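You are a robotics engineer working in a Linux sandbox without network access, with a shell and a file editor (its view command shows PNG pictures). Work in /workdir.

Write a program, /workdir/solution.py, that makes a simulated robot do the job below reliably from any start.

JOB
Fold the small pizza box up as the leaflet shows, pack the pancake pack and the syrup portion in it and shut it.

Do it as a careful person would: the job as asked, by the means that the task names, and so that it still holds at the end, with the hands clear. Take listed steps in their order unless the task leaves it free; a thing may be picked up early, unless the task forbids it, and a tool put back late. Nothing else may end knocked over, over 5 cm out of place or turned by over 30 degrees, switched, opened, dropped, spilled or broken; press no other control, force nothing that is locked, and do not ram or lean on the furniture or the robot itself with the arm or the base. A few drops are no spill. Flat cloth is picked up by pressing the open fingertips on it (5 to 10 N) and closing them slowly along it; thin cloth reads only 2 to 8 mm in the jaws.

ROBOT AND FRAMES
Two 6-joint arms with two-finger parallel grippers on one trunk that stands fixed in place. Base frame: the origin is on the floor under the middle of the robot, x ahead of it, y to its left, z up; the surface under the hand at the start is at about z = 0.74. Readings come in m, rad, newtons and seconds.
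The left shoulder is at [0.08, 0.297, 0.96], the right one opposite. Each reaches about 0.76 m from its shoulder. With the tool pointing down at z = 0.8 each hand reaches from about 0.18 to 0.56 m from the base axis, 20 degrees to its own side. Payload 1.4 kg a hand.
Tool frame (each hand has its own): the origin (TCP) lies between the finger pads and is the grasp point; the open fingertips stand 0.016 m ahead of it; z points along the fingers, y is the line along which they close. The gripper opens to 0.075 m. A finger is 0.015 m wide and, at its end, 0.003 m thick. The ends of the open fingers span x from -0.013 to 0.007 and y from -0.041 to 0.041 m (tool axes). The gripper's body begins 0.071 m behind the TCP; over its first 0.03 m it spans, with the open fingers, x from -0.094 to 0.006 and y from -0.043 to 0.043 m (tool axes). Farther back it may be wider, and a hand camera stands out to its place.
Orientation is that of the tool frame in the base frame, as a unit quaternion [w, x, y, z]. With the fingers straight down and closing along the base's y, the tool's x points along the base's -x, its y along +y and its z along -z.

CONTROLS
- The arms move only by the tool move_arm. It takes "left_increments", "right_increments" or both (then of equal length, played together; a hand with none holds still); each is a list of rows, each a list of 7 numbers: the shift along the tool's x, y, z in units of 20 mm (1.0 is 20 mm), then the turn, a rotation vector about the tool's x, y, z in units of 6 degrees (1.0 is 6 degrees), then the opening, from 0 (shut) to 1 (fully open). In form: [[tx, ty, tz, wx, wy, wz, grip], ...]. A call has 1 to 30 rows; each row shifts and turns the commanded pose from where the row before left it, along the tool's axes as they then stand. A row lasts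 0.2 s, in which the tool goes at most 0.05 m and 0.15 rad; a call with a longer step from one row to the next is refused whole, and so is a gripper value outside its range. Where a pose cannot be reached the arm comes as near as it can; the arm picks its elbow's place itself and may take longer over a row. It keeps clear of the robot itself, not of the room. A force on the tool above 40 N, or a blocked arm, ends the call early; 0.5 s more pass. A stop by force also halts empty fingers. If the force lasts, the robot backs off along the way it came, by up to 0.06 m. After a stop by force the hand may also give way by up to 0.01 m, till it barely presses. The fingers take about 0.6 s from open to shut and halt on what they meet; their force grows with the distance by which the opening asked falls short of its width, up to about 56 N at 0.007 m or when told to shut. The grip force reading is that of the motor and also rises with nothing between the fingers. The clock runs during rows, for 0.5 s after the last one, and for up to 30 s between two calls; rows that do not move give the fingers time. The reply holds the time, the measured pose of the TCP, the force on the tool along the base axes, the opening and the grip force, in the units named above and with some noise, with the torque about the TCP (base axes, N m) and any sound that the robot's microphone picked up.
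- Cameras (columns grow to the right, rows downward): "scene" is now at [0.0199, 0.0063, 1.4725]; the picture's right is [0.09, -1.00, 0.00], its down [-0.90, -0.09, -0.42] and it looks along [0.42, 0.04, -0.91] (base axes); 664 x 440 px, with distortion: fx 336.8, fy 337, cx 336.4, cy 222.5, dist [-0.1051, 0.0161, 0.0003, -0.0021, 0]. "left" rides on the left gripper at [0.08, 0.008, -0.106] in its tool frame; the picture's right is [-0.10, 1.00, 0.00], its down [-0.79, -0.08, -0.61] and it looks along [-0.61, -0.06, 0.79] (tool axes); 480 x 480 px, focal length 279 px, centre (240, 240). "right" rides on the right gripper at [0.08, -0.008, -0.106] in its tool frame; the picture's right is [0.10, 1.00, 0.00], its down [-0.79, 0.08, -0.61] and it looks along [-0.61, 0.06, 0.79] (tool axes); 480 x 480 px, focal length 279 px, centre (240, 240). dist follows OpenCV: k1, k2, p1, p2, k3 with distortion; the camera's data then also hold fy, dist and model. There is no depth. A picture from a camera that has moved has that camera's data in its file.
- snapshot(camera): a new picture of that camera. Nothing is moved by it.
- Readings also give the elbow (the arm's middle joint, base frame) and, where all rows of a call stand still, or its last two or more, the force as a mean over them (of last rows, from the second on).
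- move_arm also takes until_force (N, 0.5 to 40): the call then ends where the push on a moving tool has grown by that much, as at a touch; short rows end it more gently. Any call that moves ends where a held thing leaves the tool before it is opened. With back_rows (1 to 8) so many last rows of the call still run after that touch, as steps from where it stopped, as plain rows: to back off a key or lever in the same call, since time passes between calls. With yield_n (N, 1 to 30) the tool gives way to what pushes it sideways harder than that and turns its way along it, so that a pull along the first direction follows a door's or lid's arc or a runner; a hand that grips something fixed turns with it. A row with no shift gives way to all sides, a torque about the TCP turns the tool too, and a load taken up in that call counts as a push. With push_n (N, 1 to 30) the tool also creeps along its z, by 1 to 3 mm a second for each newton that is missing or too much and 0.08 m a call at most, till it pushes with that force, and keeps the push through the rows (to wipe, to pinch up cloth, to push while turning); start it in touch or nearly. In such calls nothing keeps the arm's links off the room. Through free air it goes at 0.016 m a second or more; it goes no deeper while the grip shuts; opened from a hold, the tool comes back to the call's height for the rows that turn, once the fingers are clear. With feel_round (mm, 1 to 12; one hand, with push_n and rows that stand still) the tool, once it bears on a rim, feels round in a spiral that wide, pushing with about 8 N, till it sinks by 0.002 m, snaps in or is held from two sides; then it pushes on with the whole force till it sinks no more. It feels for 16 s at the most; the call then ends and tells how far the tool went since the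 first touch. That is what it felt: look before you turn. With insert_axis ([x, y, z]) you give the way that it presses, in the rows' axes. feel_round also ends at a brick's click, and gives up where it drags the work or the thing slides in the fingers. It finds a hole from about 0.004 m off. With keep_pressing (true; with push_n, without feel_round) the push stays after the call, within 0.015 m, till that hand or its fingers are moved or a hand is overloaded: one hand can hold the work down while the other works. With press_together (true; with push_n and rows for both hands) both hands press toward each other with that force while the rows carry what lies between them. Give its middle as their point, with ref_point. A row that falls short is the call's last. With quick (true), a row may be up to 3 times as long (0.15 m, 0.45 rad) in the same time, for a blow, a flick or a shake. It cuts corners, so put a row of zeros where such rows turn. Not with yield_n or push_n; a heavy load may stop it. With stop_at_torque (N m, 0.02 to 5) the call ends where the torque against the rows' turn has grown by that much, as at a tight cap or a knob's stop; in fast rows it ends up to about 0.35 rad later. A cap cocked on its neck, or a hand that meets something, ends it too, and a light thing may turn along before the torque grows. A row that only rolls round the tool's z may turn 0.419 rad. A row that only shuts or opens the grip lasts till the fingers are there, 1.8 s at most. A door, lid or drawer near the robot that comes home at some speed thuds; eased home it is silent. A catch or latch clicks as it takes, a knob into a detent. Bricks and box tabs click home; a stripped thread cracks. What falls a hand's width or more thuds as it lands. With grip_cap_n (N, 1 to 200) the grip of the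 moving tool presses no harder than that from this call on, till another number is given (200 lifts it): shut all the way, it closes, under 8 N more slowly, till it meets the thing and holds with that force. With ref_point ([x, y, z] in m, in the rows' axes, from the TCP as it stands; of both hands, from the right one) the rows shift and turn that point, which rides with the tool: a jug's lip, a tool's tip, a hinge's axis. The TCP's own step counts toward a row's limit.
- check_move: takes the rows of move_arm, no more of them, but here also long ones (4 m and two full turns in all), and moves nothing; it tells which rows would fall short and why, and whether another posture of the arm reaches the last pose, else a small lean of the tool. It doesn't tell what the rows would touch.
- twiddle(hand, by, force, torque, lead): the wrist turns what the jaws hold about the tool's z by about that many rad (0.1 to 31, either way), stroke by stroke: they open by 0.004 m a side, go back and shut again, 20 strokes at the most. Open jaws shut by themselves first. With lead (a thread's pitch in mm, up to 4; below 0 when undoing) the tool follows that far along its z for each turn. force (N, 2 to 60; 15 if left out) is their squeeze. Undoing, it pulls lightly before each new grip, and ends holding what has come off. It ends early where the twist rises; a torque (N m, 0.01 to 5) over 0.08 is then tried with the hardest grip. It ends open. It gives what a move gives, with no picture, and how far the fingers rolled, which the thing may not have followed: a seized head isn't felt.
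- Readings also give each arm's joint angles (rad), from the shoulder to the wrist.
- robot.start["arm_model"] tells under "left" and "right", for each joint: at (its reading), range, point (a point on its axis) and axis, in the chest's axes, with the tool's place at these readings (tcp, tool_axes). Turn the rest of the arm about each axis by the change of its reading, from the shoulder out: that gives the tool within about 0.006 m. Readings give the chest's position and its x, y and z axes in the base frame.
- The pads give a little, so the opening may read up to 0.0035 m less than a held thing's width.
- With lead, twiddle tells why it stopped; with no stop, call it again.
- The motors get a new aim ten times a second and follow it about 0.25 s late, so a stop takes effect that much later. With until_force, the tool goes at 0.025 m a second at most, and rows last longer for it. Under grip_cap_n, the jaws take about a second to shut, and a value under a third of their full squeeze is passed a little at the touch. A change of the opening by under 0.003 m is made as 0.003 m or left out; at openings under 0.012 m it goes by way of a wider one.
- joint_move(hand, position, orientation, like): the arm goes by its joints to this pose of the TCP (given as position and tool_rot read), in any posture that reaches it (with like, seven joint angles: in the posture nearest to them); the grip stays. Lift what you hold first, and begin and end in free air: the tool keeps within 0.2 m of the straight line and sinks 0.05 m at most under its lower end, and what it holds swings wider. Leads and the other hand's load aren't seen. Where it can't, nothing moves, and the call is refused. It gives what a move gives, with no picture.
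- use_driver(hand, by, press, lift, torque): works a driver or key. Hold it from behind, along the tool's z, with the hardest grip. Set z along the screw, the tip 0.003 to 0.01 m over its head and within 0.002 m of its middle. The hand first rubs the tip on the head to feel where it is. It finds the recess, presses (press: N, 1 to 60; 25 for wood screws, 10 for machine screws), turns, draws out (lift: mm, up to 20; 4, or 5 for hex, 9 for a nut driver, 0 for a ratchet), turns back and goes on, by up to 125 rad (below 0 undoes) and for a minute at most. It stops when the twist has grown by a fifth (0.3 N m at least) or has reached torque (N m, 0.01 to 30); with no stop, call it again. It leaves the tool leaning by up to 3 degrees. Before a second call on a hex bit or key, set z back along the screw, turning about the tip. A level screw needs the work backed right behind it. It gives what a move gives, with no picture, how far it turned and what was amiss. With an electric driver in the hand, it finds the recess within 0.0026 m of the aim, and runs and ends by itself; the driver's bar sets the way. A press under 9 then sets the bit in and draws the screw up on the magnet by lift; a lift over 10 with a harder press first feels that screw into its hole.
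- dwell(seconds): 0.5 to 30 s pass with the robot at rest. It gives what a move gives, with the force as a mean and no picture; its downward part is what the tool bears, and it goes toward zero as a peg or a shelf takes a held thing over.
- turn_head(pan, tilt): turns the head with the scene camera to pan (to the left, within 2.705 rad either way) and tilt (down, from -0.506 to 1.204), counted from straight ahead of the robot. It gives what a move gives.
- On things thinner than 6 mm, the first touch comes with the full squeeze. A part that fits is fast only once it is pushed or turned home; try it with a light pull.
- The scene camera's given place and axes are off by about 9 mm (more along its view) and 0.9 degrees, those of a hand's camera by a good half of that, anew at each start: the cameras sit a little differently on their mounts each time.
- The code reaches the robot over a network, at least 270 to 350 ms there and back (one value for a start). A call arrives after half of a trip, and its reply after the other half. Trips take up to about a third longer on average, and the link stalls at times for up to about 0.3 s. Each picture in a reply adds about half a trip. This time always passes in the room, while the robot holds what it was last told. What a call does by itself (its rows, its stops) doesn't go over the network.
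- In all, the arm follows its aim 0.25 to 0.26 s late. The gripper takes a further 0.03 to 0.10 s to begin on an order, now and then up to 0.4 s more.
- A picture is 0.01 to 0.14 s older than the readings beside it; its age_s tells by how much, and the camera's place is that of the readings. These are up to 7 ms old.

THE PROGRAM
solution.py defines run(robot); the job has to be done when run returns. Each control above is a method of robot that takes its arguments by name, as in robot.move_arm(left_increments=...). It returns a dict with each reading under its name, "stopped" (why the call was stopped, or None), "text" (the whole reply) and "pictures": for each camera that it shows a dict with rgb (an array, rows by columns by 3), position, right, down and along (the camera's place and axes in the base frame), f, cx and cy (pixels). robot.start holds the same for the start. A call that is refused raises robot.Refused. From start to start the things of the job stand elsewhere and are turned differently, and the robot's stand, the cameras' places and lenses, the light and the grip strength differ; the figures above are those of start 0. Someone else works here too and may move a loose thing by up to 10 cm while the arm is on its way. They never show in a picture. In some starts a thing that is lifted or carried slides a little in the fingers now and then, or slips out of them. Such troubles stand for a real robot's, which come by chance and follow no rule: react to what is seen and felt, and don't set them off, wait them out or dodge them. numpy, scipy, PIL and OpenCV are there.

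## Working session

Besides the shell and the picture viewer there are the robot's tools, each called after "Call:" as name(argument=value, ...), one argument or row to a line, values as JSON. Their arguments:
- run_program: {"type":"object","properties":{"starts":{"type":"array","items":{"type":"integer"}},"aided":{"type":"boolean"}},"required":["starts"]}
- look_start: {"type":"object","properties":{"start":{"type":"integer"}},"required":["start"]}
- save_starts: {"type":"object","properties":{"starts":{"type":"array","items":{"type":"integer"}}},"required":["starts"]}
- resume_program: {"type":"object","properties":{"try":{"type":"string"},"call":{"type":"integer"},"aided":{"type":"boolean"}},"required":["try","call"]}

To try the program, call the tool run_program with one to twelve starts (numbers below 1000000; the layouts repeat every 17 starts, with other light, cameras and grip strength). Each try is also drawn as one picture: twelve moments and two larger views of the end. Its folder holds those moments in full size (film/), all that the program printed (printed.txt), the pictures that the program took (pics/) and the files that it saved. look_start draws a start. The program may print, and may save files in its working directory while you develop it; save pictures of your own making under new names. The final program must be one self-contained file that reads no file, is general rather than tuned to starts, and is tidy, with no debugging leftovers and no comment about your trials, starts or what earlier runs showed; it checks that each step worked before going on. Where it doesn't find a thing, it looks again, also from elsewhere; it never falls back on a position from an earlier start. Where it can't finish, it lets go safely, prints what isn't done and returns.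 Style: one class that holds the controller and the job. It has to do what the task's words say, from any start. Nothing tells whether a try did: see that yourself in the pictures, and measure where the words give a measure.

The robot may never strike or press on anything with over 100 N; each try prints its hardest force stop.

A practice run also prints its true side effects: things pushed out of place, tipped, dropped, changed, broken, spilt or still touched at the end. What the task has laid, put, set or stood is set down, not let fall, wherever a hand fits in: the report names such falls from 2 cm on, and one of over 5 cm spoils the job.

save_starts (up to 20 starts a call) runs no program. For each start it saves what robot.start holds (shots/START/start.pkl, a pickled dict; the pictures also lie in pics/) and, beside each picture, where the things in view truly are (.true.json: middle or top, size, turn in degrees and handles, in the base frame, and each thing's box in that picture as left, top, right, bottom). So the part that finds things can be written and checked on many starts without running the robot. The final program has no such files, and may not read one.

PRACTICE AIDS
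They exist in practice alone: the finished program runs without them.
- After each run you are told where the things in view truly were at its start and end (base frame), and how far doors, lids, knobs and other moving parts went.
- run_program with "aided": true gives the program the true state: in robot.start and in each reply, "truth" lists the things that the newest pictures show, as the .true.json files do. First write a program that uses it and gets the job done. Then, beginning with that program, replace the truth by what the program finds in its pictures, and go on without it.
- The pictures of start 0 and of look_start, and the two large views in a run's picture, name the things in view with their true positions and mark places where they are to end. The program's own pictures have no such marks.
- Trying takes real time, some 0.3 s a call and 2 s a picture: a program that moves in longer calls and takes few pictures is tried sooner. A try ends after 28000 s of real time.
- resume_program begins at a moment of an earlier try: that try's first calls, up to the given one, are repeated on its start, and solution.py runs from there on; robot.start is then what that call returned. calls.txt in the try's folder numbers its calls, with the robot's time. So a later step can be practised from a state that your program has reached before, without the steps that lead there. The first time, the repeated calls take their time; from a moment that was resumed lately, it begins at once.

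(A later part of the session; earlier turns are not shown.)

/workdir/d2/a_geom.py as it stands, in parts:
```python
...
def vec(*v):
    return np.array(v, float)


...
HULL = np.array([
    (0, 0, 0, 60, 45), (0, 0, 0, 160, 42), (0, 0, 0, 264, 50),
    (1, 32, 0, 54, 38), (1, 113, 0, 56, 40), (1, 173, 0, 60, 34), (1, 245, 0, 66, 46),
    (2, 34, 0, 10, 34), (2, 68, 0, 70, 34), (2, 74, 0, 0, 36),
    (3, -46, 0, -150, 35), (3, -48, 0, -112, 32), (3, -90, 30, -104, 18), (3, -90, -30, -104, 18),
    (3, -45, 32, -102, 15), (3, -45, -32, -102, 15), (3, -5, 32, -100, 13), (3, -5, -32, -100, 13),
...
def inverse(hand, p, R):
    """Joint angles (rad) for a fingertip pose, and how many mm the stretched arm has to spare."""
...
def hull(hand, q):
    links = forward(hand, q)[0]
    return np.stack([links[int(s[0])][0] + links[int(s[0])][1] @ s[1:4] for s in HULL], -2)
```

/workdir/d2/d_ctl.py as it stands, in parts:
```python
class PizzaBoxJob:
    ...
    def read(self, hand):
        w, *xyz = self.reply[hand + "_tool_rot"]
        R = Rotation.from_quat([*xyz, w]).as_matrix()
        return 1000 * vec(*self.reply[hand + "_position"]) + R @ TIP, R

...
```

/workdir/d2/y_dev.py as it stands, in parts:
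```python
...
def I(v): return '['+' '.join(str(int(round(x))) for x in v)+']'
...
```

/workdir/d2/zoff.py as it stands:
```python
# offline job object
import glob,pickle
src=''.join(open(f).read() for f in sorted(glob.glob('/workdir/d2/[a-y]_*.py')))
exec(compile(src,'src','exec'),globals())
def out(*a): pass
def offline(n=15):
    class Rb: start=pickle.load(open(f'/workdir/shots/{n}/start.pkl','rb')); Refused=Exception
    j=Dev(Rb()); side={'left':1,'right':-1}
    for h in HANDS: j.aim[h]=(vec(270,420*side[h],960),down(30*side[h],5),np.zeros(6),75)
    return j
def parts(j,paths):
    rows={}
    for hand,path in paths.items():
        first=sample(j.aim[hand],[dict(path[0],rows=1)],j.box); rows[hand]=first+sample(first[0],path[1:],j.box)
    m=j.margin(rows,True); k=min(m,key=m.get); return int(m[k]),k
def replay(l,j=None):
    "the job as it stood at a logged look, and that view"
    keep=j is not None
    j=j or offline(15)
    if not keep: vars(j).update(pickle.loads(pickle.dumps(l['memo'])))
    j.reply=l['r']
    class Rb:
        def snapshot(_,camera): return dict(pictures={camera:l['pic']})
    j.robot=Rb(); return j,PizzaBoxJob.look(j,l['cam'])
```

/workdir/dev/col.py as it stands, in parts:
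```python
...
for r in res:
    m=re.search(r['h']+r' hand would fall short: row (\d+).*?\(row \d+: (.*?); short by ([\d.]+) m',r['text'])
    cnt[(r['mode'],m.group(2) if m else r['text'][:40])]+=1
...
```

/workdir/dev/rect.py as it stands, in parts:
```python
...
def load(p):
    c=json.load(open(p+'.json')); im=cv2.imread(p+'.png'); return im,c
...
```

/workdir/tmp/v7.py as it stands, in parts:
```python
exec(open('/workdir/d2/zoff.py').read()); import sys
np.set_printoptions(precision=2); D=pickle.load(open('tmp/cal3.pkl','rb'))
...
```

Call:
run_program(
  starts=[1],
  aided=true,
)

```text
start 1: the program ran to its end; ended at 98 s after 262 calls; force stops 0; side effects: none; picture: runs/080_start1/film.png
truly, at the start (base frame, m): small pizza box middle [0.297, -0.009, 0.741], turned -164.0 degrees; pancake pack middle [0.425, 0.231, 0.751], turned 146.0 degrees; small pizza box inside top [0.297, -0.011, 0.743], turned -164.0 degrees; syrup portion middle [0.314, -0.401, 0.749], turned -133.0 degrees; small pizza box front wall middle [0.265, 0.099, 0.741], turned to -0.0 degrees (shut 90.0, open 0.0); small pizza box left front ear middle [0.368, 0.129, 0.741], turned to -0.0 degrees (shut 90.0, open 0.0); small pizza box wall top middle [0.257, 0.126, 0.741], turned to -0.0 degrees (shut 90.0, open 0.0); small pizza box left side middle [0.4, 0.021, 0.741], turned to -0.0 degrees (shut 90.0, open 0.0); small pizza box inner wall middle [0.249, 0.154, 0.741], turned to 0.0 degrees (shut 90.0, open 0.0); small pizza box back wall middle [0.328, -0.117, 0.741], turned to -0.0 degrees (shut 90.0, open 0.0); small pizza box right back ear middle [0.225, -0.146, 0.741], turned to 0.0 degrees (shut 90.0, open 0.0); small pizza box lid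 middle [0.358, -0.22, 0.741], turned to 0.0 degrees (shut 90.0, open 0.0); small pizza box right lid wing middle [0.266, -0.25, 0.741], turned to 0.0 degrees (shut 90.0, open 0.0); small pizza box right side middle [0.194, -0.039, 0.741], turned to 0.0 degrees (shut 90.0, open 0.0); small pizza box left back ear middle [0.431, -0.087, 0.741], turned to 0.0 degrees (shut 90.0, open 0.0); small pizza box left lid wing middle [0.452, -0.196, 0.741], turned to 0.0 degrees (shut 90.0, open 0.0)
truly, at the end (base frame, m): small pizza box middle [0.297, -0.009, 0.741], turned -164.0 degrees; pancake pack middle [0.425, 0.231, 0.751], turned 146.0 degrees; small pizza box inside top [0.297, -0.011, 0.743], turned -164.0 degrees; syrup portion middle [0.314, -0.401, 0.749], turned -133.0 degrees; small pizza box left front ear middle [0.368, 0.129, 0.741], turned to -0.0 degrees (shut 90.0, open 0.0); small pizza box front wall middle [0.265, 0.099, 0.741], turned to -0.0 degrees (shut 90.0, open 0.0); small pizza box wall top middle [0.257, 0.126, 0.741], turned to -0.0 degrees (shut 90.0, open 0.0); small pizza box inner wall middle [0.249, 0.154, 0.741], turned to 0.0 degrees (shut 90.0, open 0.0); small pizza box left side middle [0.4, 0.021, 0.741], turned to -0.0 degrees (shut 90.0, open 0.0); small pizza box right side middle [0.194, -0.039, 0.741], turned to 0.0 degrees (shut 90.0, open 0.0); small pizza box left back ear middle [0.431, -0.087, 0.741], turned to 0.0 degrees (shut 90.0, open 0.0); small pizza box back wall middle [0.328, -0.117, 0.741], turned to -0.0 degrees (shut 90.0, open 0.0); small pizza box lid flap middle [0.386, -0.318, 0.741], turned to 0.0 degrees (shut 90.0, open 0.0); small pizza box right lid wing middle [0.266, -0.25, 0.741], turned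 to 0.0 degrees (shut 90.0, open 0.0); small pizza box right back ear middle [0.225, -0.146, 0.741], turned to 0.0 degrees (shut 90.0, open 0.0); leaflet middle [0.634, 0.045, 0.873], turned -99.0 degrees
truly, parts that move: small pizza box front wall turns from 90 (shut) to 0 (open) degrees: -0 at the start, -0 to -0 on the way, -0 at the end; small pizza box left front ear turns from 90 (shut) to 0 (open) degrees: -0 at the start, -0 to -0 on the way, -0 at the end; small pizza box wall top turns from 90 (shut) to 0 (open) degrees: -0 at the start, -0 to -0 on the way, -0 at the end; small pizza box left side turns from 90 (shut) to 0 (open) degrees: -0 at the start, -0 to -0 on the way, -0 at the end; small pizza box inner wall turns from 90 (shut) to 0 (open) degrees: 0 at the start, 0 to 0 on the way, 0 at the end; small pizza box back wall turns from 90 (shut) to 0 (open) degrees: -0 at the start, -0 to -0 on the way, -0 at the end; small pizza box right back ear turns from 90 (shut) to 0 (open) degrees: 0 at the start, 0 to 0 on the way, 0 at the end; small pizza box lid turns from 90 (shut) to 0 (open) degrees: 0 at the start, 0 to 0 on the way, 0 at the end
```

```bash
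cd /workdir; cat > tmp/v9.py <<'E'
exec(open('/workdir/d2/zoff.py').read())
D=pickle.load(open(glob.glob('runs/080*')[0]+'/probe.pkl','rb')); R=[]
import collections,re; print(collections.Counter(re.sub(r'[-\d.]+','#',t)[:130] for _,_,t in D).most_common(5))
for p,Q,t in D:
    b=hull('left',inverse('left',p,Q)[0]); g=np.hypot(b[:,0],b[:,1])-HULL[:,4]; pl=(np.hypot(np.maximum(b[:,0]-156,0),np.maximum(b[:,2]-865,0))-HULL[:,4]); pl[:3]=999
    R.append((int(pl.min()),pl.argmin(),I(b[pl.argmin()]),int(g.min()),g.argmin(),I(b[g.argmin()]),'body' in t,re.findall(r'short by ([\d.]+)',t)[:1]))
for lo in range(-10,60,10): s=[r for r in R if lo<=r[0]<lo+10]; print(lo,len(s),sum(r[6] for r in s),end=' | ')
print()
for r in sorted([r for r in R if r[6]],reverse=True)[:14]: print(*r)
print('ok',sorted([r[3:6] for r in R if not r[6]])[:6])
E
python3 tmp/v9.py
```

```text
[('every row is in reach', 195), ("left hand would fall short: row # (row #: the arm would meet the robot's body; short by # m and # rad; no clear posture reaches th", 65)]
-10 20 11 | 0 44 14 | 10 35 13 | 20 37 6 | 30 40 11 | 40 45 9 | 50 3 0 | 
79 18 [54 228 970] 70 8 [79 69 1094] True ['0.019']
44 20 [190 169 920] 172 13 [169 88 932] True ['0.015']
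42 20 [215 249 885] 269 0 [95 300 1018] True ['0.03']
42 20 [211 -117 895] 117 2 [145 85 1118] True ['0.012']
42 20 [196 -16 913] 106 18 [126 36 1002] True ['0.009']
42 20 [167 46 926] 67 6 [108 34 1103] True ['0.008']
41 20 [212 58 892] 156 13 [174 19 957] True ['0.012']
41 20 [177 286 922] 249 13 [129 234 969] True ['0.018']
41 15 [193 31 908] 151 13 [170 5 937] True ['0.005']
40 20 [207 211 898] 202 13 [160 152 936] True ['0.008']
39 20 [214 -40 877] 159 4 [189 64 1152] True ['0.012']
39 20 [212 -91 883] 121 3 [143 72 1191] True ['0.007']
39 18 [181 54 925] 115 6 [161 2 1104] True ['0.009']
35 20 [192 47 907] 135 6 [176 43 1100] True ['0.014']
ok [(23, np.int64(18), '[38 29 957]'), (40, np.int64(18), '[55 36 956]'), (40, np.int64(18), '[62 22 945]'), (49, np.int64(5), '[83 11 1164]'), (50, np.int64(6), '[95 -19 1118]'), (60, np.int64(18), '[85 8 924]')]
```

```bash
cd /workdir; cat > tmp/v9.py <<'E'
exec(open('/workdir/d2/zoff.py').read())
D=pickle.load(open(glob.glob('runs/080*')[0]+'/probe.pkl','rb')); import re
bad=np.array(['body' in t for _,_,t in D]); B=np.array([hull('left',inverse('left',p,Q)[0]) for p,Q,t in D])[:,3:]; rad=HULL[3:,4]
F=np.array([[p+Q@vec(x,sg*y,z) for sg in(1,-1) for x,y,z in((0,39,-3),(-10,44,-40),(-45,55,-85),(0,60,-85))] for p,Q,t in D])
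for name,P,r in(('hull',B,rad),('+fingers',np.concatenate([B,F],1),np.r_[rad,[7,12,12,10]*2])):
    res=[]
    for x0 in range(130,215,4):
        for z0 in range(840,910,4):
            g=(np.hypot(np.maximum(P[...,0]-x0,0),np.maximum(P[...,2]-z0,0))-r).min(1)
            for t in range(-10,40,3): res.append((((g<t)!=bad).sum(),x0,z0,t))
    print(name,sorted(res)[:5])
    _,x0,z0,t=min(res); g=(np.hypot(np.maximum(P[...,0]-x0,0),np.maximum(P[...,2]-z0,0))-r)
    print([(int(g[i].min()),int(g[i].argmin()),I(D[i][0])) for i in np.argsort(-g.min(1)) if bad[i]][:6]); print([(int(g[i].min()),int(g[i].argmin())) for i in np.argsort(g.min(1)) if not bad[i]][:10])
E
python3 tmp/v9.py | sed 's/np.int64//g'
```

```text
hull [((60), 138, 856, 11), ((61), 130, 844, 23), ((61), 138, 848, 17), ((61), 138, 852, 14), ((61), 142, 856, 8)]
[(88, 15, '[188 155 928]'), (62, 17, '[199 -98 828]'), (62, 17, '[181 222 829]'), (62, 17, '[189 208 861]'), (61, 17, '[185 80 830]'), (61, 17, '[193 30 859]')]
[(2, 15), (2, 15), (4, 15), (5, 15), (6, 15), (11, 15), (11, 15), (11, 15), (11, 15), (11, 15)]
+fingers [((20), 150, 844, 14), ((20), 154, 848, 8), ((21), 146, 840, 17), ((22), 150, 840, 14), ((22), 150, 848, 8)]
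[(60, 22, '[188 155 928]'), (51, 15, '[251 200 877]'), (44, 22, '[207 211 807]'), (30, 24, '[235 79 747]'), (24, 15, '[216 201 850]'), (23, 23, '[234 47 811]')]
[(0, 15), (3, 22), (4, 25), (7, 15), (7, 25), (8, 22), (9, 15), (10, 15), (14, 15), (14, 15)]
```

```bash
cd /workdir; cat > tmp/v9.py <<'E'
exec(open('/workdir/d2/zoff.py').read()); ims=[]
for n in (0,5,9,13):
    L=[l for l in pickle.load(open(glob.glob(f'runs/079_start{n}')[0]+'/log.pkl','rb')) if 'cam' in l]
    ims.append(L[-3]['pic']['rgb'][...,::-1])
cv2.imwrite('tmp/a.png',np.vstack([np.hstack(ims[:2]),np.hstack(ims[2:])]))
E
python3 tmp/v9.py
```

```text
(no output)
```

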